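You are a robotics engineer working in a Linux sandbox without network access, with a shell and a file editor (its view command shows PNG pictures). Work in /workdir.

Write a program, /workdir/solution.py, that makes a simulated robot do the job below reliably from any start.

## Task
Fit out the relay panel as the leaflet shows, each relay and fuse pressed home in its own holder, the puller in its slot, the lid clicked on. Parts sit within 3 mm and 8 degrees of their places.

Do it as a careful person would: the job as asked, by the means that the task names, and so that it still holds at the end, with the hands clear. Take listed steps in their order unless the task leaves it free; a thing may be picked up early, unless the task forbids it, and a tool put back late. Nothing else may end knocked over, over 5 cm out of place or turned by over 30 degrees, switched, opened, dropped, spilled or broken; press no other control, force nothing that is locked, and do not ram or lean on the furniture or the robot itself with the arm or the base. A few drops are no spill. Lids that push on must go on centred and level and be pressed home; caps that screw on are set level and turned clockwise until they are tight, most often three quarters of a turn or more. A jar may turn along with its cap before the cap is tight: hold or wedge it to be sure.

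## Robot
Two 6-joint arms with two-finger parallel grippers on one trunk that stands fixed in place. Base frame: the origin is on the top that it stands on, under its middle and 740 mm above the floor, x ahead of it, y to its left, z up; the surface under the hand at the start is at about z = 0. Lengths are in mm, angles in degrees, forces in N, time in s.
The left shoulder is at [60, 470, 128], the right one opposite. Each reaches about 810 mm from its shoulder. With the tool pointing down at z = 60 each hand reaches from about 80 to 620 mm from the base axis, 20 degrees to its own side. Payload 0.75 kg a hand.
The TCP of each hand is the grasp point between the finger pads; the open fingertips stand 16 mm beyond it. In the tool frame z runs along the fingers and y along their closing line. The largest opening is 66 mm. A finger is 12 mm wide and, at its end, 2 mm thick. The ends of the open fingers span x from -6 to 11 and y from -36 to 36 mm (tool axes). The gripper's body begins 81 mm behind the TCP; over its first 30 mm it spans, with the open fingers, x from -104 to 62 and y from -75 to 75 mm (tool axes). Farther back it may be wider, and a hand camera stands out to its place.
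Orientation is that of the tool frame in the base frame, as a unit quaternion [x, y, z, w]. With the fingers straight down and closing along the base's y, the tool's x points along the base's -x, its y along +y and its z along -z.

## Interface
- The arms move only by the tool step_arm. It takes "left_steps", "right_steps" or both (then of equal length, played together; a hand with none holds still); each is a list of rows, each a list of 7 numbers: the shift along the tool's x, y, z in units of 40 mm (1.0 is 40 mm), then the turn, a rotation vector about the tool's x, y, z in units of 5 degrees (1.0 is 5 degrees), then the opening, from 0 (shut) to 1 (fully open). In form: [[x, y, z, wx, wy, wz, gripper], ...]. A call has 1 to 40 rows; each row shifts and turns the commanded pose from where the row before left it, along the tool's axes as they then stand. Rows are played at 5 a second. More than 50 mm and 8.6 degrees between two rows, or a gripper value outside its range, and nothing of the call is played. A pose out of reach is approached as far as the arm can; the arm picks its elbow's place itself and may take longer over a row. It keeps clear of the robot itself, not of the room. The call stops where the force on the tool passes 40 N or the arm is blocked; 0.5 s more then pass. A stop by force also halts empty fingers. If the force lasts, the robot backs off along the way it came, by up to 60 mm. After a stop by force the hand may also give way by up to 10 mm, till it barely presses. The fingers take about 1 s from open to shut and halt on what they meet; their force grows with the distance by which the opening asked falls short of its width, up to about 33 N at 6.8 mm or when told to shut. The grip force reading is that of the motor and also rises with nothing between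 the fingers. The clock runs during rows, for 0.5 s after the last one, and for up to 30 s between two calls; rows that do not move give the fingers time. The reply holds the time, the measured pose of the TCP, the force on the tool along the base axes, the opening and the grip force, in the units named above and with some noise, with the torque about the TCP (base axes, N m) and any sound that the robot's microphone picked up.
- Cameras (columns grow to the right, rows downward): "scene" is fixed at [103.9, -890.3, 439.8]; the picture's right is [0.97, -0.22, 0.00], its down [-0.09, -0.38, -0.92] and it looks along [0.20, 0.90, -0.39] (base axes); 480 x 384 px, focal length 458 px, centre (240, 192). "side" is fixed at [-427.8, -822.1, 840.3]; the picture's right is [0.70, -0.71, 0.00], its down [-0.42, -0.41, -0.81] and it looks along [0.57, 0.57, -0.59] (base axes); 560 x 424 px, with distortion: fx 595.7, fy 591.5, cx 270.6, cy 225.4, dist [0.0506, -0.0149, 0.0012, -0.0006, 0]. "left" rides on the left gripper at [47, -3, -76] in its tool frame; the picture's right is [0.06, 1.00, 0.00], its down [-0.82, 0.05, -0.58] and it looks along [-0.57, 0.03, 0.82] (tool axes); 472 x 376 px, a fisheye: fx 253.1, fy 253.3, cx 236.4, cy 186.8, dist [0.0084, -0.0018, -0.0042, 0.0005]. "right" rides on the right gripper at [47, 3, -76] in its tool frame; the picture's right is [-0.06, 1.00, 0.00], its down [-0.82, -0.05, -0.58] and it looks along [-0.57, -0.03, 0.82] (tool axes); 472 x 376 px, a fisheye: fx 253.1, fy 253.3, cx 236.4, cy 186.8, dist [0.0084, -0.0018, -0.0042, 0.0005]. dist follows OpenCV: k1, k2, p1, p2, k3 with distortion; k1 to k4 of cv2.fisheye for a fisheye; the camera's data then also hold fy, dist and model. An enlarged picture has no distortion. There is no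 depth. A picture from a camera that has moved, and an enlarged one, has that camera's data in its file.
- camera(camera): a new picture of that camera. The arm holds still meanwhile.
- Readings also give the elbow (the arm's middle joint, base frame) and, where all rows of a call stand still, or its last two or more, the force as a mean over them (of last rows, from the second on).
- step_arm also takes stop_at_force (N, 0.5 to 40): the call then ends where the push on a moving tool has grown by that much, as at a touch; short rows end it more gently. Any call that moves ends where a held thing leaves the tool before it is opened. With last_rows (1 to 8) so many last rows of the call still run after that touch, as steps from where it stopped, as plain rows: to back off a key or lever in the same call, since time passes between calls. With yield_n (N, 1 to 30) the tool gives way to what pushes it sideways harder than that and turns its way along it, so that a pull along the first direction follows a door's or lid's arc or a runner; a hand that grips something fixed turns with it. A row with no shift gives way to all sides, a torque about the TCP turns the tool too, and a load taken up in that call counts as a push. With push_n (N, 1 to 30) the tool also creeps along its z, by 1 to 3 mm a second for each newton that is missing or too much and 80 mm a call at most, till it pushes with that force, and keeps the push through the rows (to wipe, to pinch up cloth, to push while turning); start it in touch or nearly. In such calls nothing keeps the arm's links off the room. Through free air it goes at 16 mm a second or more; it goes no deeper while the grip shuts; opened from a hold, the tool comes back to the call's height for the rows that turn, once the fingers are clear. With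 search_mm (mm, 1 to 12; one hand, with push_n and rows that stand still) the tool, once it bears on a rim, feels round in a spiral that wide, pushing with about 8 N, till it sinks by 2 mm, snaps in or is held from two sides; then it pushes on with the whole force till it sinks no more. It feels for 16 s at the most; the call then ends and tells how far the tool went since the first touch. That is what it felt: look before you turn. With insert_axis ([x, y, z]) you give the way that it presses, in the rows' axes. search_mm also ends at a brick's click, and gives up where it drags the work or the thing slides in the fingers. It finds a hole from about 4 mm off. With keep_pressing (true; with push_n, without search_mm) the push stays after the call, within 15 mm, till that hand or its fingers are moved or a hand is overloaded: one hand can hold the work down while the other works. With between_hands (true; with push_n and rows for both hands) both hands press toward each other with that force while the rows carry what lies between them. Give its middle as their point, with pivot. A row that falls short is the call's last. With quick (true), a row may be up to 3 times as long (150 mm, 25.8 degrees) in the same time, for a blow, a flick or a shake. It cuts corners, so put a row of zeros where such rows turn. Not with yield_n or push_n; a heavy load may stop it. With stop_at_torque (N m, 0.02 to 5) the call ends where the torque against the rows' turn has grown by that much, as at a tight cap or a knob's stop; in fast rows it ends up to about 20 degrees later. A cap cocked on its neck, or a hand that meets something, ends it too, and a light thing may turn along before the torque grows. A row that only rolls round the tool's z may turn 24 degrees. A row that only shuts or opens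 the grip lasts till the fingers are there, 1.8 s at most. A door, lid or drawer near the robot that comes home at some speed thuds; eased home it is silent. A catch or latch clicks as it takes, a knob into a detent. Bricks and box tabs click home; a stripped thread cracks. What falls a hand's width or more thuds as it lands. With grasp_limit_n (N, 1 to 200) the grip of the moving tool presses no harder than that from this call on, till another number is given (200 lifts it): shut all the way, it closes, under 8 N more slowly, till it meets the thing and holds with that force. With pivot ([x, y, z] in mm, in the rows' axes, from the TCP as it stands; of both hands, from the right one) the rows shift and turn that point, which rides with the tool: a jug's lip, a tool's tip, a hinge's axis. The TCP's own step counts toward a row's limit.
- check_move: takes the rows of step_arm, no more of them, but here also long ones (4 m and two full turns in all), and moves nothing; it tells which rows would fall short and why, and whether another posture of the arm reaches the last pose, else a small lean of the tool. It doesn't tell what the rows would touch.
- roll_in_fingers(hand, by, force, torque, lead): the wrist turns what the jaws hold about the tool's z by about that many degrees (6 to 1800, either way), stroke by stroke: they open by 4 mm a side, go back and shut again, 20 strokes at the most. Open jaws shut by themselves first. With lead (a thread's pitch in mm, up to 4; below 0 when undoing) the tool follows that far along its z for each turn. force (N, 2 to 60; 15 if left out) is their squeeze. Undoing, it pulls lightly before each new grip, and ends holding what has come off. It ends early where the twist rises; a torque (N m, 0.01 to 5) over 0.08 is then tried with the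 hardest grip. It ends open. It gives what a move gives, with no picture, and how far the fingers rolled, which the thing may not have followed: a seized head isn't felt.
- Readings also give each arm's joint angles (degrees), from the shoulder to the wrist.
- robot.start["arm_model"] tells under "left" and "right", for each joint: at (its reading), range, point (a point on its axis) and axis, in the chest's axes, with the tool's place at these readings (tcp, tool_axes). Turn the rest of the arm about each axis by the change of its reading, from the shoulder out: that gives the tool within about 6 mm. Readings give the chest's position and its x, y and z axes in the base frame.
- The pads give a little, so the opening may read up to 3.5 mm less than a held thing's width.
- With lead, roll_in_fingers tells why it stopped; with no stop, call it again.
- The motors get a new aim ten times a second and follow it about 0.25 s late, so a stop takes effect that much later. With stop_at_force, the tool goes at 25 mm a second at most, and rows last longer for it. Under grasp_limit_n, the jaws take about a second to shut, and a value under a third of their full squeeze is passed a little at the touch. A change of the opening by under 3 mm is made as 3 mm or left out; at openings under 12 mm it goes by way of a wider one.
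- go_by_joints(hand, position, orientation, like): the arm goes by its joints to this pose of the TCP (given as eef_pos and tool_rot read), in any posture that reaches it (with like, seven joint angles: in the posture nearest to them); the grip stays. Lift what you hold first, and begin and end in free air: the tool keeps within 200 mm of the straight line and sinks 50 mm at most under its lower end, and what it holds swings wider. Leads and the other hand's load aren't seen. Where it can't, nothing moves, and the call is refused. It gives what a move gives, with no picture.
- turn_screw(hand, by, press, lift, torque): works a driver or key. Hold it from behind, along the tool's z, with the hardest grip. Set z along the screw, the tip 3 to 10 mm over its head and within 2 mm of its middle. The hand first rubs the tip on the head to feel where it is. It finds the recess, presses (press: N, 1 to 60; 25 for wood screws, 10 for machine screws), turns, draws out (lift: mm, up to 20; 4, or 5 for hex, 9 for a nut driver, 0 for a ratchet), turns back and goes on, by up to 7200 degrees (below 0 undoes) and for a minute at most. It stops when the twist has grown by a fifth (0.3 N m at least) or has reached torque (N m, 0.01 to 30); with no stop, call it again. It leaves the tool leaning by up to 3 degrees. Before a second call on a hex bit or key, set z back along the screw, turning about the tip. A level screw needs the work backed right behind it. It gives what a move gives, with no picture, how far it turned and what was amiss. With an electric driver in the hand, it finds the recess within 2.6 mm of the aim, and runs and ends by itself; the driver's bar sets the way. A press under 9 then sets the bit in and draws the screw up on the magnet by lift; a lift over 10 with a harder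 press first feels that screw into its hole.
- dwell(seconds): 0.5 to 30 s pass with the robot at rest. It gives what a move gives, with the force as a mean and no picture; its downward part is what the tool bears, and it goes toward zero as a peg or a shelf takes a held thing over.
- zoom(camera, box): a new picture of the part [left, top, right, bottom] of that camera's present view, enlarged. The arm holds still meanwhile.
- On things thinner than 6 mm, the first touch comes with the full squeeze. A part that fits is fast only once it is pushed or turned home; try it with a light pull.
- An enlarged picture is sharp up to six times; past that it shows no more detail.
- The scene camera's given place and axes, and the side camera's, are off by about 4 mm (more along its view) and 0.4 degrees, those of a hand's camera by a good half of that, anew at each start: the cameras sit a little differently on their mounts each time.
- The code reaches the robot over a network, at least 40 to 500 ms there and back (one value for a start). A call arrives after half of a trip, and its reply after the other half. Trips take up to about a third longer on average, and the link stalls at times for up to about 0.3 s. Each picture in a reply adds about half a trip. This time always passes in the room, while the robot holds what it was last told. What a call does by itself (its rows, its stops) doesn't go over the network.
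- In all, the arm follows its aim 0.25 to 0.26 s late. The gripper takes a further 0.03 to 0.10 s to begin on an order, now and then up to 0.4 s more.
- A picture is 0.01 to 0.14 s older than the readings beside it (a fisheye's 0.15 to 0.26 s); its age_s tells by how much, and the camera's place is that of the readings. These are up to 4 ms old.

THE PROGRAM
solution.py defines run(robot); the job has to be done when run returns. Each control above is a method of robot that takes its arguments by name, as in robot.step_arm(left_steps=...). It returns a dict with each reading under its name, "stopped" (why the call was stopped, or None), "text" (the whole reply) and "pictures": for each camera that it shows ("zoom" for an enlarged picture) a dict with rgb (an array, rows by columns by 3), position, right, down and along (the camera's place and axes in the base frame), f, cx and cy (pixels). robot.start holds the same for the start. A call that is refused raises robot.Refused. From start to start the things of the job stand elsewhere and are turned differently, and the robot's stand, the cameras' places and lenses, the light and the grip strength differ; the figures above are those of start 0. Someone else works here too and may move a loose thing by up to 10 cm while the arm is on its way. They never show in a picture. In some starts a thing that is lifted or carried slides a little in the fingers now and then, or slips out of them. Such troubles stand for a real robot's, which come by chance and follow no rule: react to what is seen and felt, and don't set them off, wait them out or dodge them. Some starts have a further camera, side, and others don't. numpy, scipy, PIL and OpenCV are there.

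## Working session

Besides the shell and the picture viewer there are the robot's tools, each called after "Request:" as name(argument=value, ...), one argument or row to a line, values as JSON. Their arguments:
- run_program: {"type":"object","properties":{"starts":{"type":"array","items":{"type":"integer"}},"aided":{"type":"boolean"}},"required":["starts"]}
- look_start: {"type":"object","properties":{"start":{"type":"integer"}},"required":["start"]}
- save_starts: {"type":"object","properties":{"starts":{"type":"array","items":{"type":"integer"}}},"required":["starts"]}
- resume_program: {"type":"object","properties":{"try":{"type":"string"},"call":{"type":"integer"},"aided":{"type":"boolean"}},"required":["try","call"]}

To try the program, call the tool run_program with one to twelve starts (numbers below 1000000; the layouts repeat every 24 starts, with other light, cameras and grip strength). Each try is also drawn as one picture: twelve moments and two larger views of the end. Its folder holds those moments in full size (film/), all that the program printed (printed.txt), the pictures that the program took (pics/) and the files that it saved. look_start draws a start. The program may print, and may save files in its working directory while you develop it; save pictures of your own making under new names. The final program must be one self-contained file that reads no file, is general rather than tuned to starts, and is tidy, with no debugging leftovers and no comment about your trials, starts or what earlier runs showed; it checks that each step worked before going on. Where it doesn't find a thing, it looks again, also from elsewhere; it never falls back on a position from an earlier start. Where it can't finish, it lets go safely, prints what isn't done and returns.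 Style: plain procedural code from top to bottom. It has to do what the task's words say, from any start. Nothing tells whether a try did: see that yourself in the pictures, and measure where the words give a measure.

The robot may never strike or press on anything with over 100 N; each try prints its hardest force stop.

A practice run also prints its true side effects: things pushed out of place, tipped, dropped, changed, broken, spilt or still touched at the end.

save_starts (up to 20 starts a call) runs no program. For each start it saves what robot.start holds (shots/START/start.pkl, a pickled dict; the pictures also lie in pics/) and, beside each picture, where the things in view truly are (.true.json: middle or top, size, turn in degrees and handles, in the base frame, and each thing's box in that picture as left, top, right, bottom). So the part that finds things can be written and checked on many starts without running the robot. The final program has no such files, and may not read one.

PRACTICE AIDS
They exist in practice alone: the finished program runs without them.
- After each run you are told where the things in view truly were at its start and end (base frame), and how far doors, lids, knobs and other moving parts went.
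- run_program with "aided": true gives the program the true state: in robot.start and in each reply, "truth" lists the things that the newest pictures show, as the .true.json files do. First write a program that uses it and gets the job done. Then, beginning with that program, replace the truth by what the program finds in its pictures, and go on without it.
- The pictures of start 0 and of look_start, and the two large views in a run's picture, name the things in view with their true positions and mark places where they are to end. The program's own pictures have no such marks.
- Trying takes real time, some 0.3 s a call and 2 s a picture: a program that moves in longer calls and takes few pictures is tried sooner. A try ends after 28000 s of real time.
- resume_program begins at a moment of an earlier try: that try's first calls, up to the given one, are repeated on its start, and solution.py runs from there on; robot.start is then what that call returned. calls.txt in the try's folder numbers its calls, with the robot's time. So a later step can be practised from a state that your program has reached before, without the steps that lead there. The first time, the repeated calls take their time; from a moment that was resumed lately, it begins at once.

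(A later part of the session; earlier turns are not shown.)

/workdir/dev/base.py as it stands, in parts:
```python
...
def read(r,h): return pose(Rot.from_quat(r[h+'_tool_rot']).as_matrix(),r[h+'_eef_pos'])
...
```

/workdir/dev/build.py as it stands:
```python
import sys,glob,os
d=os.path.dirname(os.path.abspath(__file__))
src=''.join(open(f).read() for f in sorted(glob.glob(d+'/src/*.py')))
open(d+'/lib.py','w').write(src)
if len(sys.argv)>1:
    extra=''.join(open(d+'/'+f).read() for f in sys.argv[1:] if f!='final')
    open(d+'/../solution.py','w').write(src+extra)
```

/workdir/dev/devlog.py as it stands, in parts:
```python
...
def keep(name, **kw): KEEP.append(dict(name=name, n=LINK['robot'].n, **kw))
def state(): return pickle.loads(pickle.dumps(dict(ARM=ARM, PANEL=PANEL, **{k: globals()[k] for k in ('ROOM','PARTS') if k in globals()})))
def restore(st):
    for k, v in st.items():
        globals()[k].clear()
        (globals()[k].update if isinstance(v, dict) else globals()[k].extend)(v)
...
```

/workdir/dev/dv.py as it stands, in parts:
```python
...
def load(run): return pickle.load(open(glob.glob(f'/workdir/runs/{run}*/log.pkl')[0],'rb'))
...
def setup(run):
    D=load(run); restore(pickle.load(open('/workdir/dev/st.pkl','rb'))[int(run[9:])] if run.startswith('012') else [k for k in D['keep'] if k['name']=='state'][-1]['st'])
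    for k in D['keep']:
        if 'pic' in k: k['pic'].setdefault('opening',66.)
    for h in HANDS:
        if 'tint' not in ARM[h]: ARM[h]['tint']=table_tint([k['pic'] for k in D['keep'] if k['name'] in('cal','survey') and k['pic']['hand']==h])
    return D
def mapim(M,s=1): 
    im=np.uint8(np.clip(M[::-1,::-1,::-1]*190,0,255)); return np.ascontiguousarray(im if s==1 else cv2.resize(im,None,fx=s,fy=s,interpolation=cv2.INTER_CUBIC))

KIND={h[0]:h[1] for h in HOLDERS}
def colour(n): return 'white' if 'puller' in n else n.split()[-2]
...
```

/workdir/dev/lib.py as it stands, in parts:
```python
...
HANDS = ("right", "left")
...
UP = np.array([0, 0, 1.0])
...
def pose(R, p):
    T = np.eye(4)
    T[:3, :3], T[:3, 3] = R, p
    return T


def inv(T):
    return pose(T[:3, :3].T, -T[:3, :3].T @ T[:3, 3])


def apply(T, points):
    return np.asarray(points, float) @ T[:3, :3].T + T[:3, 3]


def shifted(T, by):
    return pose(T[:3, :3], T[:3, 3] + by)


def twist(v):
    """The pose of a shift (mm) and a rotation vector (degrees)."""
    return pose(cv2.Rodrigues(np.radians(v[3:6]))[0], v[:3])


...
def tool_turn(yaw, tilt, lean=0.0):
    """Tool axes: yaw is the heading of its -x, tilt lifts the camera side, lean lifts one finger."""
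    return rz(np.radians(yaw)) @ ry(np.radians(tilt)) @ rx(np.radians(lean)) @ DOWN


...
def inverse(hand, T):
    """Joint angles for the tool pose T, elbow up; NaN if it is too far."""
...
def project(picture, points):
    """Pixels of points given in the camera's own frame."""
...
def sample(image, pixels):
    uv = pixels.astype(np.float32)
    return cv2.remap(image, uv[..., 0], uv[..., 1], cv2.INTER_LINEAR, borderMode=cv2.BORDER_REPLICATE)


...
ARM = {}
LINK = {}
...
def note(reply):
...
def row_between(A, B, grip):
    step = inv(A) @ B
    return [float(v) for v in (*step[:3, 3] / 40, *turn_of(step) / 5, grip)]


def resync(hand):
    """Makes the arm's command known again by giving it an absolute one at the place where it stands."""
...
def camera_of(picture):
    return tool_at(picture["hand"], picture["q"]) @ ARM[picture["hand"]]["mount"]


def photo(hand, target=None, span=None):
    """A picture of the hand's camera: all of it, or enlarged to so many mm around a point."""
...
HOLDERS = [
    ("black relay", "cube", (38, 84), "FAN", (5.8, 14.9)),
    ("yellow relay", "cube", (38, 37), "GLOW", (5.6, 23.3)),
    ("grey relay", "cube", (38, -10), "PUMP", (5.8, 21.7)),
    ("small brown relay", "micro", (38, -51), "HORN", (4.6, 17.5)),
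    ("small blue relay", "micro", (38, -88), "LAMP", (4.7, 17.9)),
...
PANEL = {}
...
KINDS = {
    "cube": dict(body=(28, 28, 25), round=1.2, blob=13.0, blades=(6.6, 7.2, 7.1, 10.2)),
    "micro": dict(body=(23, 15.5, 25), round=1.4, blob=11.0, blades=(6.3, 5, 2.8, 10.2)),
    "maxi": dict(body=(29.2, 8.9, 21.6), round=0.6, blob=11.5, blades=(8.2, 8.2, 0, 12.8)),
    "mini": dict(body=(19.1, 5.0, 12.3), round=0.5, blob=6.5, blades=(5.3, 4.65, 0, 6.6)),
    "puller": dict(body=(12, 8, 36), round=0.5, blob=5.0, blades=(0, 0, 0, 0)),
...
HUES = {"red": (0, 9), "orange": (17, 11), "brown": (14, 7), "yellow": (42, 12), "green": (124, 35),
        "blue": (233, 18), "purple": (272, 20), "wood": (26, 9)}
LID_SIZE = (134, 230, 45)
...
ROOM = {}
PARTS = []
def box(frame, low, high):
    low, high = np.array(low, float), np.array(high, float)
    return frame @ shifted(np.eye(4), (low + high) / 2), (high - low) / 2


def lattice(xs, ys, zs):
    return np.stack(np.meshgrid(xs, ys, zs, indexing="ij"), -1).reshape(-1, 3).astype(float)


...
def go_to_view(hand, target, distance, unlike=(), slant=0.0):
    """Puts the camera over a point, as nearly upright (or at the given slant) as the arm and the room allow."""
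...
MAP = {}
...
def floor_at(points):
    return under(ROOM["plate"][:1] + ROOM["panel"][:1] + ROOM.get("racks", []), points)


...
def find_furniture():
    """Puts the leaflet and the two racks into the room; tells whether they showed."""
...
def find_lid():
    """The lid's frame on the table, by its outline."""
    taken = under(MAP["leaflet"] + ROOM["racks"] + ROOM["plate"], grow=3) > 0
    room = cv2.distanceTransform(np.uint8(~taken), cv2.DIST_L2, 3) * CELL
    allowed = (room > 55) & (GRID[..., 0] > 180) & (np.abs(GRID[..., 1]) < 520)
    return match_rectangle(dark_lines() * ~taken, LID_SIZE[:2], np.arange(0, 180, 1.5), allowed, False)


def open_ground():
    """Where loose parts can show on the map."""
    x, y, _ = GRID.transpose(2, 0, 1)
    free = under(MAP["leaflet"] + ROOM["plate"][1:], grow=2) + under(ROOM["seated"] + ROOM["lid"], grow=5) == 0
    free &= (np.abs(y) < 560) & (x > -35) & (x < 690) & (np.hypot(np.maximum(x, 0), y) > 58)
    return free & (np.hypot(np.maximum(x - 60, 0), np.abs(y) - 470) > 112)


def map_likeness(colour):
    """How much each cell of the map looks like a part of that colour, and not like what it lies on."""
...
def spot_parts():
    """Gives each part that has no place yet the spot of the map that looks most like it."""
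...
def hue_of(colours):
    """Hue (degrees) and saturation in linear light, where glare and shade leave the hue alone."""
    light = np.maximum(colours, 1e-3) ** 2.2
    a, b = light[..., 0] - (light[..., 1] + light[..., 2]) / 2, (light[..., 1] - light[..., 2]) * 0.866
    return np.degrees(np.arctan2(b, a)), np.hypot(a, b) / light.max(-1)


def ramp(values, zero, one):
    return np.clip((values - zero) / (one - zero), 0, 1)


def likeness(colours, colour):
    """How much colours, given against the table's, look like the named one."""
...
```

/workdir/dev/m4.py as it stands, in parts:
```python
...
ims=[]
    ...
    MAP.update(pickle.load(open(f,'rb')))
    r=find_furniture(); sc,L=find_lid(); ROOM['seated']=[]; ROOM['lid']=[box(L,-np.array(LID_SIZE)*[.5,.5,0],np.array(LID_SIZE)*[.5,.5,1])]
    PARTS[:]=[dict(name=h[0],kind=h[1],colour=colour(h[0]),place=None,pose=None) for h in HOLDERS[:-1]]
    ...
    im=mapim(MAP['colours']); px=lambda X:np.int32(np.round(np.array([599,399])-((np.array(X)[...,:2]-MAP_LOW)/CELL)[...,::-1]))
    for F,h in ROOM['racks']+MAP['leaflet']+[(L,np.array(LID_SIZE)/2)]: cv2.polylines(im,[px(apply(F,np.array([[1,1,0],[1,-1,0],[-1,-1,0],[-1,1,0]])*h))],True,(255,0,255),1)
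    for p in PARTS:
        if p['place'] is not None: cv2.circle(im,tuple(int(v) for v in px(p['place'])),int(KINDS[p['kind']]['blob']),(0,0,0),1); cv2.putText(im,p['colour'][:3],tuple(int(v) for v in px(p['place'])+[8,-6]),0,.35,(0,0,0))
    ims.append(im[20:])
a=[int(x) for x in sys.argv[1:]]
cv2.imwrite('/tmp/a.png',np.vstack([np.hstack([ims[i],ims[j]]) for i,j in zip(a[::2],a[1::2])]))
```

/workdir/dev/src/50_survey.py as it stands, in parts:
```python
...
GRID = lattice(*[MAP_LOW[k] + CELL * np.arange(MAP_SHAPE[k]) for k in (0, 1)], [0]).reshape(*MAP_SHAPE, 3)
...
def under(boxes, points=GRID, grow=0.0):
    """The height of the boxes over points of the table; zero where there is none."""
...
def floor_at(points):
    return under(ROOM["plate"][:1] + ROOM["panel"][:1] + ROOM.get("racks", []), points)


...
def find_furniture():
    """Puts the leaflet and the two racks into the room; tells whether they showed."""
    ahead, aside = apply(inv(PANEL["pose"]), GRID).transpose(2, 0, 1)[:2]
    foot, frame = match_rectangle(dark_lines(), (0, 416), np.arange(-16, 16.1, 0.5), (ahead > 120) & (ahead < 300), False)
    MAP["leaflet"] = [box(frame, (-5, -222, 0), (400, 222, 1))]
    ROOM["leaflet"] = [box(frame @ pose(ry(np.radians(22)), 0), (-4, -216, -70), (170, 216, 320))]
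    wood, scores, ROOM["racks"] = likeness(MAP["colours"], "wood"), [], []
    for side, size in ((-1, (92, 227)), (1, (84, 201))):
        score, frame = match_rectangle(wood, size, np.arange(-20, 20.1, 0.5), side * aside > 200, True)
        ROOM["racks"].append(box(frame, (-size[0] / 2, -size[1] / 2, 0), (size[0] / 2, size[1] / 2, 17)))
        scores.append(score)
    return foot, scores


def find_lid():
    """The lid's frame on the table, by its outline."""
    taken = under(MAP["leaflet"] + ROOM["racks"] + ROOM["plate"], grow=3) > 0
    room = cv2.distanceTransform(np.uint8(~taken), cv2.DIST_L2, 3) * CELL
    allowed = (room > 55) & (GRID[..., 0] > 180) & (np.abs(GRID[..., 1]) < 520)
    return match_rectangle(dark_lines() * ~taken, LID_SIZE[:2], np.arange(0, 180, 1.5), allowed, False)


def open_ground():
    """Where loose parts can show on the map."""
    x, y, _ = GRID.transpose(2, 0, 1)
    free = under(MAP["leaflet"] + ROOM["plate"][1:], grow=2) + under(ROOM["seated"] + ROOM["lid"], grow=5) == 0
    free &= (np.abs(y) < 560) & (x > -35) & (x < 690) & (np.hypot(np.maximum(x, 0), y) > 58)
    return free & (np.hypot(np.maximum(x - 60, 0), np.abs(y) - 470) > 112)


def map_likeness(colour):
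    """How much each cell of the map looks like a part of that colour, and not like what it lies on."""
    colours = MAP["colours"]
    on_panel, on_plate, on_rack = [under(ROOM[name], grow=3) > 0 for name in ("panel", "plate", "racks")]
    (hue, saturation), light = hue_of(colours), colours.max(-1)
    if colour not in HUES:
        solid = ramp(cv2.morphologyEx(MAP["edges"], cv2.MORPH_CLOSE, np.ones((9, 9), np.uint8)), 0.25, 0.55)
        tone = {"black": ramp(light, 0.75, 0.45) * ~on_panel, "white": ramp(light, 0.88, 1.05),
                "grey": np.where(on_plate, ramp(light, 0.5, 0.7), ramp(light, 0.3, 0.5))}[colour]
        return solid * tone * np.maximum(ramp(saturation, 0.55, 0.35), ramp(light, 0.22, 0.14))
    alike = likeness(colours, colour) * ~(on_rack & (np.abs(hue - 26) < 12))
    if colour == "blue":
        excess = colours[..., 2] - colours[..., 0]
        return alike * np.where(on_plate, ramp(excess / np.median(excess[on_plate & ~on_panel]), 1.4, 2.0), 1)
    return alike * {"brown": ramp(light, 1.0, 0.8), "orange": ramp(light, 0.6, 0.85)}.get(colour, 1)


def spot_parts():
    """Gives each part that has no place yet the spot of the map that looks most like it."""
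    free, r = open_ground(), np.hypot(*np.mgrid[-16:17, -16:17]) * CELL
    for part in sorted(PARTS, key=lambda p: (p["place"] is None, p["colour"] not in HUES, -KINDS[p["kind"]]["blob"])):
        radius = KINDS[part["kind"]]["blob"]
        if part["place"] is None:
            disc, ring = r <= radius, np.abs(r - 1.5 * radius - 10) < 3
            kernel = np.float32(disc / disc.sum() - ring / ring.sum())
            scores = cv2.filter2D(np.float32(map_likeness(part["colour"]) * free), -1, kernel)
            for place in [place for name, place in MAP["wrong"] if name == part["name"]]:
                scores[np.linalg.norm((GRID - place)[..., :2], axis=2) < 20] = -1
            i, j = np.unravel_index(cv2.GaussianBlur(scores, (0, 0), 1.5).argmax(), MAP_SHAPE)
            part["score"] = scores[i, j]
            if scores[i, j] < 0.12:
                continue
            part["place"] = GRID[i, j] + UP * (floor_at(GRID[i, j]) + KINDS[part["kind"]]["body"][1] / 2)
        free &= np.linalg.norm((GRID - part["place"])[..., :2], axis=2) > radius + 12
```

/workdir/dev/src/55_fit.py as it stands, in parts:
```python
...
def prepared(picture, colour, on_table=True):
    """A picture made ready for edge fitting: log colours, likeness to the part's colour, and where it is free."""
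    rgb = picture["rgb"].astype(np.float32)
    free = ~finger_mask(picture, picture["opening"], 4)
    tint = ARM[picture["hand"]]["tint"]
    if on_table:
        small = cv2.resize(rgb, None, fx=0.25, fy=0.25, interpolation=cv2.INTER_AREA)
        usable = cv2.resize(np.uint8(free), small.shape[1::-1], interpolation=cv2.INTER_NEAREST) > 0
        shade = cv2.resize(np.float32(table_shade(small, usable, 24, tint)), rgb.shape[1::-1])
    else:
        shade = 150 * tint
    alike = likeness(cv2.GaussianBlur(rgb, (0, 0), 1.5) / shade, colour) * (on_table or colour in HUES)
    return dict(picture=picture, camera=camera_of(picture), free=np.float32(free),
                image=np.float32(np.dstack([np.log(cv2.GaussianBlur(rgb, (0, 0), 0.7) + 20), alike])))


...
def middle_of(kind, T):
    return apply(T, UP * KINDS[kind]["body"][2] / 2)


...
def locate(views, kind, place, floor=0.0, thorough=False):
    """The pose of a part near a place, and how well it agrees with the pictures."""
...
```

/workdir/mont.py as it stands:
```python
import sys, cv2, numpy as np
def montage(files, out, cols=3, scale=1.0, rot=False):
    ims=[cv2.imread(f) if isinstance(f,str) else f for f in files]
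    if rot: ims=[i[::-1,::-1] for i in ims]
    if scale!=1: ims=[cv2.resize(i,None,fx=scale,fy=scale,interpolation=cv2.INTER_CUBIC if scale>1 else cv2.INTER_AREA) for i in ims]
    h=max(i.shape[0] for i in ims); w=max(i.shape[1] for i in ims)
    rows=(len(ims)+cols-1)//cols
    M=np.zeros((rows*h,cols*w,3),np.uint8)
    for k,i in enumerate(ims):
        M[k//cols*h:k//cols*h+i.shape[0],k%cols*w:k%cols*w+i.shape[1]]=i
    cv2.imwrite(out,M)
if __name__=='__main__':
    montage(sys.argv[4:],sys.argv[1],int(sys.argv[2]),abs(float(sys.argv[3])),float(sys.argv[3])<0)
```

View /tmp/a.png

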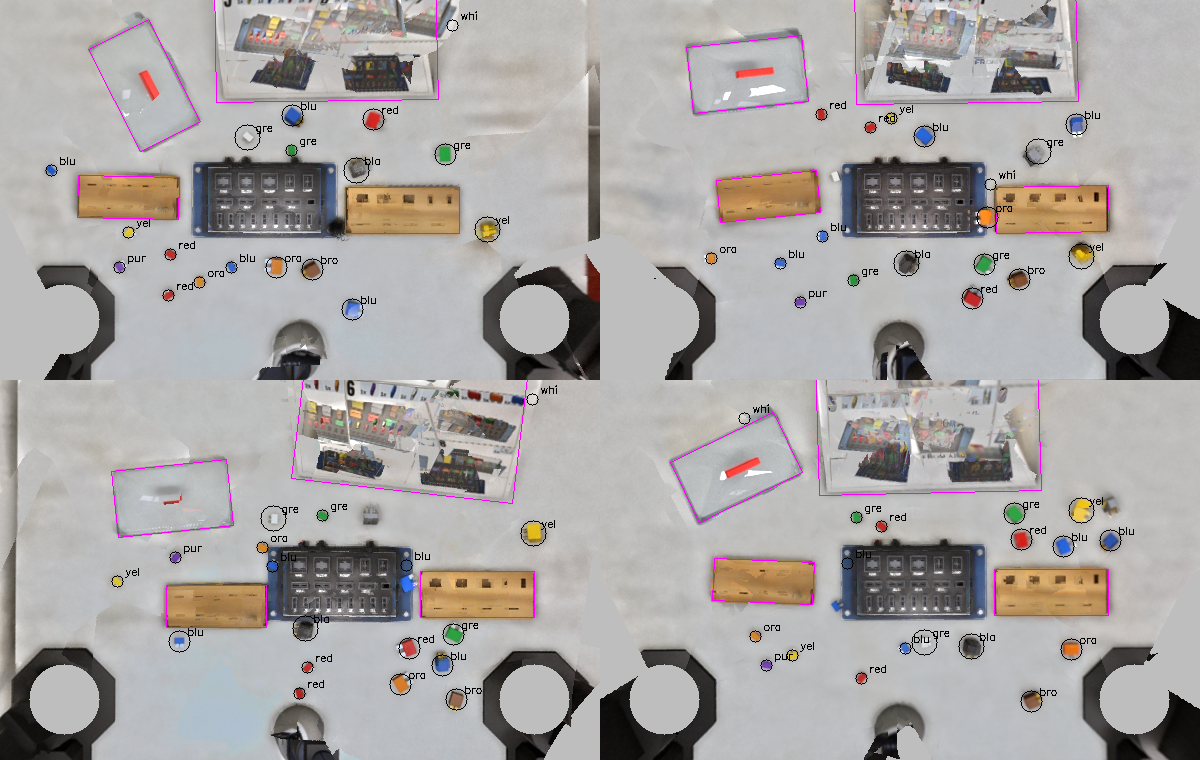

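```bash
cd /workdir/dev; python3 - <<'E'
s=open('m4.py').read()
s=s.replace("    r=find_furniture(); sc,L=find_lid();","    g=f'/tmp/room{s}.pkl'\n    if not os.path.exists(g): find_furniture(); pickle.dump((dict(ROOM),MAP['leaflet'],find_lid()[1]),open(g,'wb'))\n    R,MAP['leaflet'],L=pickle.load(open(g,'rb')); ROOM.update(R);")
s=s.replace("    ims.append(im[20:])","""    ims.append(im[20:])
    if s in (1,7,5,2):
        c={1:'black',7:'blue',5:'blue',2:'white'}[s]; a=np.uint8(map_likeness(c)*open_ground()*255)[::-1,::-1,None].repeat(3,2); y=int(299-PANEL['pose'][1,3]/2)
        Z.append(cv2.resize(np.hstack([mapim(MAP['colours'])[165:275,y-100:y+100],a[165:275,y-100:y+100]]),None,fx=2,fy=2))""").replace("ims=[]","ims=[];Z=[]")
s+="cv2.imwrite('/tmp/b.png',np.vstack(Z))\n"
open('m4.py','w').write(s)
E
python3 m4.py 1 2 >/dev/null
```

```text
(no output)
```

View /tmp/b.png

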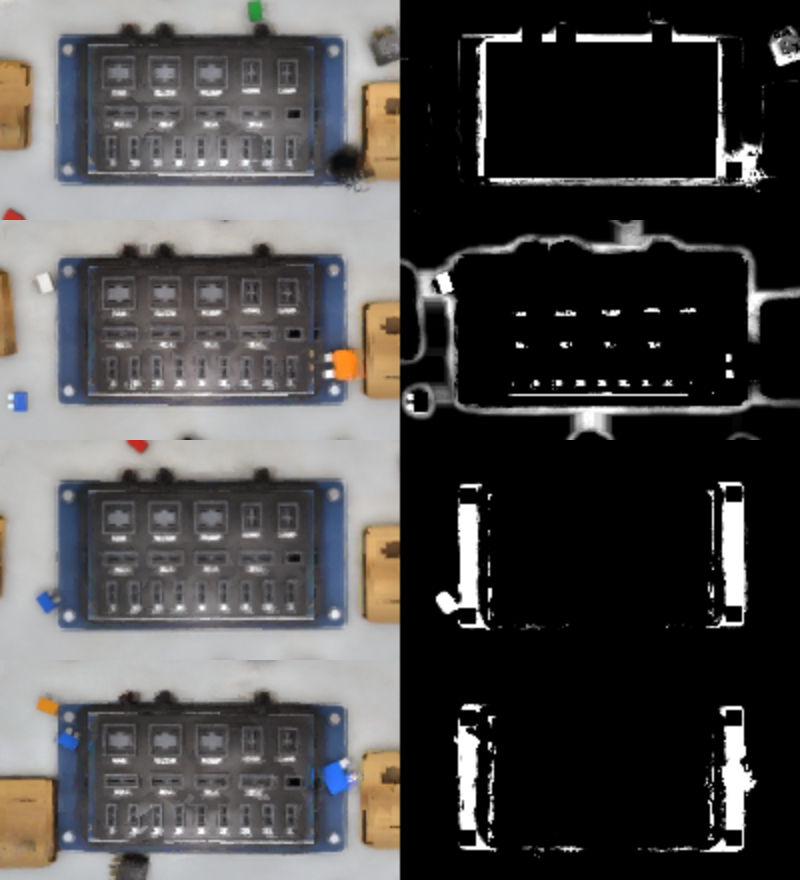

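```bash
cd /workdir/dev; python3 - <<'E'
s=open('src/50_survey.py').read()
a=s.index('def open_ground'); b=s.index('def spot_parts')
s=s[:a]+'''def open_ground():
    """Where loose parts can show on the map."""
    x, y, _ = GRID.transpose(2, 0, 1)
    behind, aside, _ = apply(inv(MAP["leaflet"]), GRID).transpose(2, 0, 1)
    free = (under(ROOM["glands"], grow=1) + under(ROOM["seated"], grow=5) + under(ROOM["lid"], grow=12) == 0)
    free &= (behind < -5) | (np.abs(aside) > 220 + 0.3 * behind)
    free &= (np.abs(y) < 560) & (x > -35) & (x < 690) & (np.hypot(np.maximum(x, 0), y) > 58)
    return free & (np.hypot(np.maximum(x - 60, 0), np.abs(y) - 470) > 112)


def map_likeness(colour):
    """How much each cell of the map looks like a part of that colour, and not like what it lies on."""
    colours = MAP["colours"]
    on_panel, on_plate, on_rack = [under(ROOM[name], grow=by) > 0 for name, by in (("panel", 10), ("plate", 3), ("racks", 3))]
    (hue, saturation), light = hue_of(colours), colours.max(-1)
    if colour not in HUES:
        solid = ramp(cv2.morphologyEx(MAP["edges"], cv2.MORPH_CLOSE, np.ones((9, 9), np.uint8)), 0.25, 0.55)
        tone = {"black": ramp(light, 0.7, 0.35) * ~on_panel,
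                "white": (0.25 * ramp(light, 0.88, 1.05) + 0.75 * ramp(light, 1.02, 1.1)) * (under(ROOM["bolts"], grow=2) == 0),
                "grey": ramp(light - 0.2 * on_plate, 0.3, 0.5) * (0.3 + 0.7 * ramp(light, 1.0, 0.9))}[colour]
        return solid * tone * np.maximum(ramp(saturation, 0.6, 0.4), ramp(light, 0.25, 0.17))
    alike = likeness(colours, colour) * ~(on_rack & (np.abs(hue - 26) < 12))
    if colour == "blue":
        excess = colours[..., 2] - colours[..., 0]
        return alike * np.where(on_plate, ramp(excess / np.percentile(excess[on_plate & ~on_panel], 70), 1.3, 1.9), 1)
    return alike * {"brown": ramp(light, 1.0, 0.8), "orange": ramp(light, 0.6, 0.85)}.get(colour, 1)


'''+s[b:]
s=s.replace('''    MAP["leaflet"] = [box(frame, (-5, -222, 0), (400, 222, 1))]
''','''    MAP["leaflet"] = frame
''').replace('''under(MAP["leaflet"] + ROOM["racks"] + ROOM["plate"], grow=3)''','''under([box(MAP["leaflet"], (-5, -215, 0), (400, 215, 1))] + ROOM["racks"] + ROOM["plate"], grow=3)''').replace('ROOM["plate"][:1] + ROOM["panel"][:1] + ROOM.get("racks", [])','ROOM["plate"] + ROOM["panel"] + ROOM["racks"]')
open('src/50_survey.py','w').write(s)
s=open('m4.py').read()
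s=s.replace("ROOM.update(R);","ROOM.update(R); MAP['leaflet']=MAP['leaflet'][0][0]@twist([-197.5,0,0,0,0,0]); b=ROOM['plate']; ROOM.update(plate=b[:1],bolts=b[1:5],glands=b[5:]);").replace("+MAP['leaflet']+","+")
open('m4.py','w').write(s)
E
python3 build.py; python3 m4.py 1 2 7 5 0 4
```

```text
0 n 15 max 10.3 low [] [('grey relay', 12), ('small blue fuse', 91)]
1 n 14 max 10.4 low [] [('large green fuse', 12), ('small blue fuse', 407)]
2 n 15 max 11.2 low [] [('small blue fuse', 103)]
3 n 15 max 7.5 low [] [('small blue fuse', 101)]
4 n 16 max 8.9 low [] [('small blue fuse', 280)]
5 n 15 max 10.7 low [] [('small blue fuse', 161)]
6 n 13 max 10.3 low [] [('grey relay', 289), ('small blue relay', 12), ('small blue fuse', 105)]
7 n 15 max 10.1 low [] [('small blue fuse', 241)]
8 n 16 max 7.8 low [] []
9 n 14 max 11.9 low [] [('grey relay', 12), ('small blue fuse', 248)]
```

```bash
cd /workdir/dev; grep -l check_move *.py; grep -h -i -m3 "short\|posture" ../runs/00[4-9]_start0/printed.txt ../runs/01[01]_start0/printed.txt | cut -c1-420 | head -8; python3 - <<'E'
import pickle
s=pickle.load(open('/workdir/shots/0/start.pkl','rb')); print([j['range'] for j in s['arm_model']['right']['joints']] if 'joints' in s['arm_model']['right'] else s['arm_model']['right'])
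E
cat t5.py | head -40
```

```text
e3.py
e4.py
1.8162915706634521 {'stopped': None, 'text': "left hand would fall short: row 1 (row 1: the arm can't take that pose from this posture; short by 288.0 mm and 0.0 degrees; no clear posture reaches the last pose from here)", 'left hand would fall short': "row 1 (row 1: the arm can't take that pose from this posture; short by 288.0 mm and 0.0 degrees; no clear posture reaches the last pose from here)", 'pictures': {}}
left waist+ -20 140 first bad 78 | : row 14, 15, 16, 17, 18, 19, 20, 21, 22, 23, 24, 25, 26, 27, 28, 29, 30, 31, 32, 33, 34, 35, 36, 37 (row 14: the arm would meet the robot's body; short by 6.0 mm and 1.0 deg
left waist+ 10 110 first bad 78 | : row 14, 15, 16, 17, 18, 19, 20, 21, 22, 23, 24, 25, 26, 27, 28, 29, 30, 31, 32, 33, 34, 35, 36, 37 (row 14: the arm would meet the robot's body; short by 7.0 mm and 1.0 deg
left waist+ 40 70 first bad 78 | : row 14, 15, 16, 17, 18, 19, 20, 21, 22, 23, 24, 25, 26, 27, 28, 29, 30, 31, 32, 33, 34, 35, 36, 37 (row 14: the arm would meet the robot's body; short by 10.0 mm and 1.0 de
77  row 2 (row 2: the arm would meet the robot's body; short by 5.0 mm and 1.0 degrees; no clear posture reaches the last pose from here; it does with the tool turned by [-14.0, 5.0, 0.0] degrees about the base axes)
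80  row 2 (row 2: the arm would meet the robot's body; short by 27.0 mm and 4.0 degrees; no clear posture reaches the last pose from here; it does with the tool turned by [-7.0, 13.0, 0.0] degrees about the base axes)
85  row 2 (row 2: the arm would meet the robot's body; short by 61.0 mm and 8.0 degrees; no clear posture reaches the last pose from here; it does with the tool turned by [-17.0, 25.0, 0.0] degrees about the base axes)
{'at': [50.97, 10.68, 0.0, 77.56, 0.03, 93.04, 50.51], 'range': [[-175.0, 175.0], [-104.0, 70.0], [0.0, 0.0], [2.0, 178.0], [-175.0, 175.0], [-105.0, 126.0], [-175.0, 175.0]], 'point': [[60.0, -470.0, -48.0], [60.0, -470.0, 0.0], [60.0, -470.0, 0.0], [131.8, -381.4, 283.8], [257.7, -226.1, 290.0], [320.7, -148.4, 293.0], [319.1, -150.2, 188.3]], 'axis': [[0.0, 0.0, 1.0], [-0.7769, 0.6297, 0.0], [0.0, 0.0, 0.0], [-0.7769, 0.6297, 0.0], [0.6294, 0.7765, 0.0308], [-0.7769, 0.6297, 0.0005], [-0.0144, -0.0169, -0.9998]], 'slides': [False, False, False, False, False, False, False], 'tcp': [317.9, -151.8, 93.3], 'tool_axes': [[-0.9999, -0.0072, 0.0137], [-0.0074, 0.9998, -0.0168], [-0.0136, -0.0169, -0.9998]]}
from dv import *
D=load('015_start0')
for k in [k for k in D['keep'] if k['name']=='stair']:
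    L=[l for l in D['log'] if l['n']<=k['n']][-84:]
    c=np.degrees([r[0] for r in k['R']])[6:54]; q=np.degrees([r[1] for r in k['R']])[6:54]; J=np.array([np.delete(l['r']['right_joint angles'],2) for l in L])[6:54]
    s=np.r_[np.arange(1,13),np.arange(11,-13,-1),np.arange(-11,1)]; d=np.r_[[1]*12,[-1]*24,[1]*12]
    r=(q+J)/2-c
    up=np.array([r[(s==v)&(d==1)][0] for v in range(-8,9)]); dn=np.array([r[(s==v)&(d==-1)][0] for v in range(-8,9)])
    print('band',(dn-up).mean(0)/2,'std',up.std(0),'corr',np.array([np.corrcoef(up[:,j],dn[:,j])[0,1] for j in range(6)]))
    print(np.corrcoef(np.r_[up-up.mean(0),dn-dn.mean(0)].T))
    print((up-up.mean(0))[:,[0,2,4]].T); print((dn-dn.mean(0))[:,[0,2,4]].T)
    print([l['r']['clock'] for l in L[:12]])
```

```bash
cd /workdir/dev; cat >> src/55_fit.py <<'E'

def recentred(views, kind, place):
    """The middle of the patch of the part's colour that lies nearest to a place."""
    patch = lattice(*[np.arange(-30, 31.0)] * 2, [0]).reshape(61, 61, 3) + place
    alike = np.prod([sample(v["image"][..., 3], project(v["picture"], apply(inv(v["camera"]), patch))) + 0.05 for v in views], 0)
    alike = np.maximum(alike ** (1 / len(views)) - 0.2, 0)
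    for _ in range(6):
        weight = alike * (np.linalg.norm(patch - place, axis=2) < KINDS[kind]["blob"] + 7)
        place = (np.tensordot(weight, patch, 2) + 20 * place) / (weight.sum() + 20)
    return place


def body_colour(views, kind, T):
    """The colour of the part's best lit face, against the table's, in the view with the least glare."""
    size, colours = np.array(KINDS[kind]["body"]), []
    axis = int(np.abs(T[2, :3]).argmax())
    face = lattice(*[[np.sign(T[2, k]) * 0.5] if k == axis else np.linspace(-0.35, 0.35, 7) for k in range(3)])
    for view in views:
        pixels = project(view["picture"], apply(inv(view["camera"]) @ T, (face + UP / 2) * size))
        colours.append(np.median(sample(view["colours"], pixels[None])[0], 0))
    return min(colours, key=np.min)
E
python3 - <<'E'
s=open('/workdir/dev/src/55_fit.py').read()
s=s.replace('''    alike = likeness(cv2.GaussianBlur(rgb, (0, 0), 1.5) / shade, colour) * (on_table or colour in HUES)
    return dict(picture=picture, camera=camera_of(picture), free=np.float32(free),''','''    colours = np.float32(cv2.GaussianBlur(rgb, (0, 0), 1.5) / shade)
    alike = likeness(colours, colour) * (on_table or colour in HUES)
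    return dict(picture=picture, camera=camera_of(picture), free=np.float32(free), colours=colours,''')
open('/workdir/dev/src/55_fit.py','w').write(s)
E
python3 build.py; cat > m6.py <<'E'
from dv import *
from multiprocessing import Pool
import time
RIV={('micro','blue'):[('maxi','blue'),('mini','blue')],('maxi','blue'):[('micro','blue'),('mini','blue')],('micro','brown'):[('maxi','orange')],('maxi','orange'):[('micro','brown')],('mini','blue'):[('maxi','blue')],('maxi','red'):[('mini','red')],('cube','grey'):[('mini','white')],('cube','yellow'):[('mini','yellow')]}
def f(s):
    D=setup(f'012_start{s}'); C=[k for k in D['keep'] if k['name']=='close']; G={}; rng=np.random.default_rng(s); out=[]
    R,Lf,L=pickle.load(open(f'/tmp/room{s}.pkl','rb')); ROOM.update(R); ROOM['plate']=R['plate'][:1]
    for k in C: G.setdefault((k['t']['name'],tuple(k['t']['centre'])),[]).append(k)
    off=np.r_[(PANEL['pose'][:2,3]-np.array([np.nan,np.nan])),0]
    MAP.update(pickle.load(open(f'/tmp/map{s}.pkl','rb'))); MAP['leaflet']=Lf[0][0]@twist([-197.5,0,0,0,0,0]); b=R['plate']; ROOM.update(bolts=b[1:5],glands=b[5:],seated=[],lid=[box(L,-np.array(LID_SIZE)*[.5,.5,0],np.array(LID_SIZE)*[.5,.5,1])])
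    PARTS[:]=[dict(name=h[0],kind=h[1],colour=colour(h[0]),place=None,pose=None) for h in HOLDERS[:-1]]; spot_parts()
    for (n,c),ks in G.items():
        if 'puller' in n or len(ks)<2: continue
        place=min((p['place'] for p in PARTS),key=lambda p:np.linalg.norm((p-c)[:2])).copy()
        if np.linalg.norm((place-c)[:2])>25: place=np.array(c,float)
        fl=float(floor_at(place))
        for j,(kind,col) in enumerate([(KIND[n],colour(n))]+RIV.get((KIND[n],colour(n)),[])+[(KIND[n],colour(n))]*(rng.random()<.3)):
            empty=j>0 and (kind,col)==(KIND[n],colour(n)); t=time.time()
            V=[prepared(k['pic'],col) for k in ks[:2]]; p=place.copy(); p[2]=fl+KINDS[kind]['body'][1]/2
            if empty: a=rng.uniform(0,6.3); p[:2]+=np.array([np.cos(a),np.sin(a)])*42
            else: p=recentred(V,kind,p)
            T,J,gap=locate(V,kind,p,fl); bc=body_colour(V,kind,T); h,sa=hue_of(bc)
            out.append(dict(s=s,n=n,c=c,t=ks[0]['t'],kind=kind,col=col,true=j==0,empty=empty,J=J,gap=gap,T=T,hsl=(h,sa,bc.max()),fl=fl,dt=time.time()-t,d=np.linalg.norm((middle_of(kind,T)-p)[:2])))
    return out
if __name__=='__main__':
    with Pool(2) as p: O=sum(p.map(f,range(10)),[])
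    pickle.dump(O,open('/tmp/O.pkl','wb'))
E
export OMP_NUM_THREADS=1 OPENBLAS_NUM_THREADS=1; time python3 m6.py; cat > m7.py <<'E'
from dv import *
O=pickle.load(open('/tmp/O.pkl','rb'))
mer=lambda o:o['J']@[1,.25,.5,.25]
for kind in('cube','micro','maxi','mini'):
    for lab,sel in(('true',lambda o:o['true']),('rival',lambda o:not o['true'] and not o['empty']),('empty',lambda o:o['empty'])):
        A=[o for o in O if o['kind']==kind and sel(o)]
        if A: J=np.array([np.r_[o['J'],mer(o),o['gap']] for o in A]); print(kind,lab,len(A),'min',J.min(0),'med',np.median(J,0),'max',J.max(0))
for n in sorted({o['n'] for o in O}):
    H=np.array([o['hsl'] for o in O if o['true'] and o['n']==n]); print(n,H.min(0),H.max(0))
for o in O:
    if o['true']:
        r=[mer(x) for x in O if x['c']==o['c'] and not x['true'] and not x['empty']]; tilt=np.degrees(np.arccos(np.abs(o['T'][2,:3]).max()))
        if o['J'][0]<.6 or o['gap']<.06 or (r and max(r)>mer(o)-.15) or tilt>4 or abs(o['t']['tilt']-90)>3: print(o['s'],o['n'],o['c'],o['t']['tilt'],o['t']['foot_top_z'],o['J'],round(o['gap'],2),round(mer(o),2),np.round(r,2),'tilt',round(tilt),o['fl'])
print(np.mean([o['dt'] for o in O]))
E
python3 m7.py
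```

```text
cube true 30 min [0.49 0.04 0.35 0.59 1.03 0.08] med [0.63 0.36 0.51 0.84 1.18 0.19] max [0.84 0.49 0.64 0.97 1.41 0.25]
cube empty 11 min [0.02 0.01 0.03 0.   0.07 0.  ] med [0.17 0.03 0.13 0.08 0.3  0.02] max [0.45 0.4  0.57 0.19 0.69 0.05]
micro true 20 min [0.55 0.06 0.47 0.81 1.1  0.24] med [0.73 0.32 0.61 0.94 1.34 0.3 ] max [0.79 0.51 0.71 0.97 1.4  0.37]
micro rival 19 min [0.35 0.02 0.01 0.63 0.65 0.  ] med [0.42 0.12 0.05 0.75 0.71 0.01] max [0.57 0.56 0.22 0.96 0.83 0.08]
micro empty 2 min [0.02 0.01 0.03 0.   0.07 0.  ] med [0.04 0.07 0.15 0.   0.14 0.06] max [0.06 0.14 0.27 0.   0.2  0.13]
maxi true 39 min [0.42 0.   0.31 0.75 0.9  0.15] med [0.65 0.53 0.64 0.94 1.31 0.3 ] max [0.79 0.69 0.86 0.97 1.57 0.41]
maxi rival 31 min [0.22 0.03 0.01 0.28 0.42 0.  ] med [0.36 0.32 0.04 0.7  0.7  0.01] max [0.56 0.68 0.33 0.93 0.79 0.12]
maxi empty 13 min [0.02 0.01 0.01 0.   0.04 0.  ] med [0.1  0.02 0.04 0.   0.27 0.01] max [0.54 0.3  0.56 0.3  0.7  0.2 ]
mini true 63 min [0.42 0.   0.32 0.65 1.06 0.11] med [0.64 0.48 0.65 0.96 1.28 0.3 ] max [0.72 0.68 0.77 0.96 1.49 0.38]
mini rival 49 min [0.14 0.01 0.01 0.   0.24 0.  ] med [0.33 0.19 0.09 0.96 0.66 0.02] max [0.44 0.6  0.34 0.96 0.82 0.11]
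mini empty 14 min [0.01 0.01 0.01 0.   0.02 0.  ] med [0.03 0.02 0.02 0.   0.05 0.  ] max [0.38 0.16 0.18 0.04 0.52 0.09]
black relay [-28.4    0.05   0.11] [28.56  0.27  0.18]
grey relay [-132.52    0.03    0.62] [-10.68   0.13   0.9 ]
large blue fuse [-129.64    0.77    0.99] [-124.43    0.96    1.55]
large green fuse [122.15   0.75   0.67] [127.07   0.97   0.85]
large orange fuse [5.46 0.86 1.05] [12.8   0.95  1.33]
large red fuse [0.04 0.86 0.9 ] [0.81 1.   1.19]
small blue fuse [-131.35    0.73    0.8 ] [-123.89    0.96    1.19]
small blue relay [-130.04    0.74    0.71] [-125.63    0.93    1.02]
small brown relay [9.01 0.59 0.56] [14.77  0.88  0.74]
small green fuse [120.71   0.33   0.51] [134.8    0.98   1.14]
small orange fuse [9.98 0.82 1.02] [18.81  0.92  1.38]
small red fuse [-1.88  0.54  0.8 ] [0.76 1.   1.26]
small white fuse [-130.08    0.01    1.14] [41.15  0.16  1.27]
small yellow fuse [35.24  0.61  1.12] [45.36  0.88  1.33]
yellow relay [28.95  0.85  0.97] [37.09  0.87  1.33]
0 small red fuse (122.0, 339.0, 3.0) 90 [0.0, 5.0] [0.7  0.41 0.44 0.96] 0.19 1.26 [] tilt 6 0.0
0 small white fuse (182.0, 158.0, 3.0) 90 [0.0, 5.0] [0.46 0.52 0.62 0.65] 0.29 1.06 [] tilt 2 0.0
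0 grey relay (150.0, 24.0, 14.0) 90 [0.0, 28.0] [0.57 0.38 0.44 0.59] 0.21 1.03 [0.4] tilt 1 0.0
0 small yellow fuse (107.0, 131.0, 3.0) 90 [0.0, 5.0] [0.64 0.   0.7  0.96] 0.33 1.23 [] tilt 9 0.0
0 small green fuse (454.0, -97.0, 3.0) 90 [0.0, 5.0] [0.58 0.62 0.45 0.96] 0.33 1.2 [] tilt 2 0.0
0 yellow relay (329.0, -166.0, 20.0) 90 [6.0, 34.0] [0.51 0.35 0.63 0.59] 0.17 1.06 [0.61] tilt 5 0.0
1 small yellow fuse (227.0, 338.0, 3.0) 90 [0.0, 5.0] [0.55 0.13 0.62 0.92] 0.27 1.12 [] tilt 5 0.0
1 small green fuse (395.0, 12.0, 3.0) 90 [0.0, 5.0] [0.64 0.43 0.49 0.96] 0.23 1.23 [] tilt 4 0.0
1 small orange fuse (132.0, 196.0, 3.0) 90 [0.0, 5.0] [0.65 0.47 0.52 0.96] 0.25 1.26 [] tilt 6 0.0
1 grey relay (360.0, -115.0, 14.0) 90 [0.0, 28.0] [0.5  0.33 0.52 0.93] 0.2 1.07 [0.29] tilt 3 0.0
1 black relay (240.0, -76.0, 24.0) 34 [-1.0, 49.0] [0.64 0.42 0.43 0.65] 0.19 1.12 [] tilt 33 6.0
2 small orange fuse (180.0, 379.0, 3.0) 90 [0.0, 5.0] [0.47 0.62 0.65 0.8 ] 0.32 1.15 [] tilt 4 0.0
2 small red fuse (468.0, 151.0, 3.0) 90 [0.0, 5.0] [0.64 0.48 0.32 0.96] 0.17 1.16 [] tilt 5 0.0
2 small yellow fuse (463.0, 14.0, 3.0) 90 [0.0, 5.0] [0.58 0.33 0.57 0.94] 0.29 1.18 [] tilt 1 0.0
2 small blue relay (438.0, -356.0, 8.0) 90 [0.0, 16.0] [0.6  0.32 0.62 0.85] 0.29 1.2 [0.69 0.68] tilt 3 0.0
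3 large red fuse (149.0, -134.0, 4.0) 90 [0.0, 9.0] [0.63 0.59 0.72 0.97] 0.41 1.38 [0.76] tilt 6 0.0
4 small orange fuse (304.0, 394.0, 3.0) 90 [0.0, 5.0] [0.59 0.3  0.72 0.96] 0.3 1.27 [] tilt 2 0.0
4 small green fuse (391.0, 84.0, 3.0) 90 [0.0, 5.0] [0.65 0.45 0.52 0.96] 0.24 1.26 [] tilt 8 0.0
4 small white fuse (162.0, 74.0, 3.0) 90 [0.0, 5.0] [0.42 0.51 0.67 0.83] 0.35 1.09 [] tilt 5 0.0
4 grey relay (168.0, 21.0, 14.0) 90 [0.0, 28.0] [0.59 0.36 0.62 0.8 ] 0.21 1.19 [0.34] tilt 1 0.0
4 small yellow fuse (98.0, 236.0, 3.0) 90 [0.0, 5.0] [0.63 0.34 0.72 0.96] 0.3 1.31 [] tilt 9 0.0
4 small red fuse (72.0, 169.0, 3.0) 90 [0.0, 5.0] [0.69 0.4  0.68 0.96] 0.32 1.37 [] tilt 7 0.0
4 large red fuse (198.0, -460.0, 4.0) 90 [0.0, 9.0] [0.56 0.54 0.65 0.89] 0.38 1.24 [0.57] tilt 3 0.0
4 large orange fuse (415.0, -254.0, 4.0) 90 [0.0, 9.0] [0.55 0.45 0.49 0.95] 0.27 1.14 [0.65] tilt 2 0.0
4 large blue fuse (176.0, -338.0, 4.0) 90 [0.0, 9.0] [0.47 0.   0.68 0.92] 0.16 1.04 [0.68 0.59] tilt 5 0.0
5 small green fuse (427.0, 81.0, 3.0) 90 [0.0, 5.0] [0.64 0.36 0.37 0.95] 0.16 1.16 [] tilt 4 0.0
5 small red fuse (410.0, 31.0, 3.0) 90 [0.0, 5.0] [0.54 0.14 0.49 0.96] 0.11 1.06 [] tilt 7 0.0
5 small blue fuse (251.0, 122.0, 6.0) 96 [0.0, 12.0] [0.61 0.52 0.62 0.96] 0.3 1.29 [0.55] tilt 13 0.0
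5 small yellow fuse (154.0, 214.0, 3.0) 90 [0.0, 5.0] [0.54 0.33 0.63 0.96] 0.33 1.17 [] tilt 2 0.0
5 small red fuse (106.0, 78.0, 3.0) 90 [0.0, 5.0] [0.72 0.57 0.75 0.93] 0.36 1.46 [] tilt 4 0.0
5 grey relay (444.0, -424.0, 14.0) 90 [0.0, 28.0] [0.57 0.44 0.4  0.85] 0.12 1.09 [0.3] tilt 0 0.0
5 yellow relay (433.0, -366.0, 14.0) 90 [0.0, 28.0] [0.53 0.25 0.46 0.91] 0.15 1.05 [0.6] tilt 1 0.0
5 large blue fuse (367.0, -336.0, 4.0) 90 [0.0, 9.0] [0.6  0.36 0.5  0.94] 0.2 1.17 [0.66 0.66] tilt 0 0.0
5 large green fuse (434.0, -237.0, 4.0) 90 [0.0, 9.0] [0.55 0.3  0.44 0.96] 0.24 1.09 [] tilt 1 0.0
5 large red fuse (379.0, -252.0, 4.0) 90 [0.0, 9.0] [0.58 0.28 0.51 0.94] 0.23 1.14 [0.64] tilt 0 0.0
5 large orange fuse (154.0, -344.0, 4.0) 90 [0.0, 9.0] [0.49 0.48 0.46 0.94] 0.21 1.07 [0.75] tilt 4 0.0
6 small red fuse (215.0, 138.0, 5.0) 106 [0.0, 10.0] [0.68 0.53 0.74 0.96] 0.37 1.42 [] tilt 6 0.0
6 small orange fuse (181.0, 89.0, 3.0) 90 [0.0, 5.0] [0.65 0.21 0.61 0.96] 0.29 1.25 [] tilt 5 0.0
7 small yellow fuse (294.0, 367.0, 3.0) 90 [0.0, 5.0] [0.59 0.48 0.63 0.96] 0.3 1.27 [] tilt 4 0.0
7 small orange fuse (369.0, 73.0, 3.0) 90 [0.0, 5.0] [0.57 0.32 0.63 0.96] 0.28 1.21 [] tilt 5 0.0
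7 small blue fuse (177.0, 240.0, 3.0) 90 [0.0, 5.0] [0.64 0.13 0.67 0.96] 0.31 1.24 [0.42] tilt 6 0.0
7 grey relay (433.0, -141.0, 14.0) 90 [0.0, 28.0] [0.58 0.35 0.4  0.89] 0.1 1.09 [0.26] tilt 0 0.0
7 small red fuse (125.0, -20.0, 3.0) 90 [0.0, 5.0] [0.71 0.65 0.67 0.81] 0.29 1.41 [] tilt 4 0.0
8 small yellow fuse (331.0, 412.0, 3.0) 90 [0.0, 5.0] [0.56 0.41 0.73 0.96] 0.33 1.26 [] tilt 3 0.0
8 small red fuse (178.0, 427.0, 3.0) 90 [0.0, 5.0] [0.63 0.52 0.58 0.86] 0.29 1.26 [] tilt 6 0.0
8 large orange fuse (439.0, 9.0, 4.0) 90 [0.0, 9.0] [0.59 0.55 0.37 0.92] 0.19 1.14 [0.65] tilt 0 0.0
8 large blue fuse (211.0, -414.0, 4.0) 90 [0.0, 9.0] [0.67 0.47 0.45 0.97] 0.22 1.25 [0.83 0.71] tilt 8 0.0
8 grey relay (443.0, -98.0, 14.0) 90 [0.0, 28.0] [0.54 0.48 0.44 0.79] 0.1 1.08 [0.29] tilt 0 0.0
8 small blue fuse (379.0, -112.0, 6.0) 90 [0.0, 11.0] [0.53 0.38 0.65 0.96] 0.32 1.19 [0.6] tilt 14 0.0
8 yellow relay (174.0, -169.0, 14.0) 90 [0.0, 28.0] [0.53 0.08 0.57 0.89] 0.14 1.05 [0.75] tilt 6 0.0
9 small orange fuse (190.0, 407.0, 3.0) 90 [0.0, 5.0] [0.54 0.68 0.73 0.8 ] 0.35 1.27 [] tilt 4 0.0
9 small red fuse (197.0, 95.0, 3.0) 90 [0.0, 5.0] [0.65 0.34 0.61 0.96] 0.29 1.28 [] tilt 4 0.0
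9 small blue fuse (182.0, 17.0, 3.0) 90 [0.0, 5.0] [0.62 0.38 0.69 0.96] 0.33 1.3 [0.45] tilt 7 0.0
9 small yellow fuse (152.0, 76.0, 3.0) 90 [0.0, 5.0] [0.57 0.56 0.75 0.91] 0.37 1.31 [] tilt 6 0.0
9 small green fuse (85.0, 293.0, 3.0) 90 [0.0, 5.0] [0.7  0.54 0.75 0.94] 0.36 1.44 [] tilt 5 0.0
9 grey relay (415.0, -42.0, 14.0) 90 [0.0, 28.0] [0.49 0.42 0.6  0.87] 0.24 1.12 [0.24] tilt 1 0.0
9 small blue relay (343.0, -80.0, 13.0) 103 [0.0, 25.0] [0.55 0.21 0.58 0.81] 0.25 1.1 [0.7  0.63] tilt 15 0.0
9 large red fuse (225.0, -72.0, 13.0) 102 [0.0, 25.0] [0.42 0.46 0.31 0.82] 0.15 0.9 [0.73] tilt 8 0.0
9 large orange fuse (166.0, -56.0, 4.0) 90 [0.0, 9.0] [0.53 0.46 0.75 0.96] 0.34 1.26 [0.66] tilt 1 0.0
0.20696549235340655
real	0m47.013s
user	1m18.969s
sys	0m1.214s
```

```bash
cd /workdir/dev; cat > e13.py <<'E'
def main(robot):
    LINK.update(robot=robot,heard=0); restore(pickle.load(open('/workdir/dev/st.pkl','rb'))[0]); note(robot.start)
    for h in HANDS: resync(h)
    L=pickle.load(open('/workdir/dev/lid0.pkl','rb')); ROOM['all']=[box(np.eye(4),(-100,-700,0),(800,700,75))]
    hand='left'; rays=[]
    for target,span,slant in ((L[:3,3]+UP*55,300,0),(L[:3,3]+UP*55,130,45),(L[:3,3]+UP*55,130,50),(apply(L,[0,100,22]),130,55),(apply(L,[0,-100,22]),130,55),(apply(PANEL['pose'],[-62,110,-8]),90,55),(apply(PANEL['pose'],[-62,0,-8]),90,55),(apply(PANEL['pose'],[0,110,-8]),90,55)):
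        ray=go_to_view(hand,target,215,rays[-2:],slant); rays.append(ray); keep('p',pic=photo(hand,target,span))
    q=ARM['right']['q']; C=ARM['right']['command']
    for x,y,yaw in ((170.8,-374,-78),(170.8,-374,102),(190,-374,-78),(210,-374,-78),(170.8,-374,12),(170.8,-374,-168)):
        T=pose(tool_turn(yaw,0),[x,y,16]); A=shifted(T,UP*100); row=lambda A,B:row_between(A,B,.5)
        r=robot.check_move(right_steps=[row(C,A),row(A,T)]); print(x,y,yaw,np.degrees(inverse('right',T)).round(),{k:v for k,v in r.items() if k not in('text','pictures')} if x>200 else r['text'][:260])
    keep('state',st=state())
E
python3 -c "
import pickle; pickle.dump(pickle.load(open('/tmp/room0.pkl','rb'))[2],open('lid0.pkl','wb'))"; python3 build.py devlog.py e13.py
```

```text
(no output)
```

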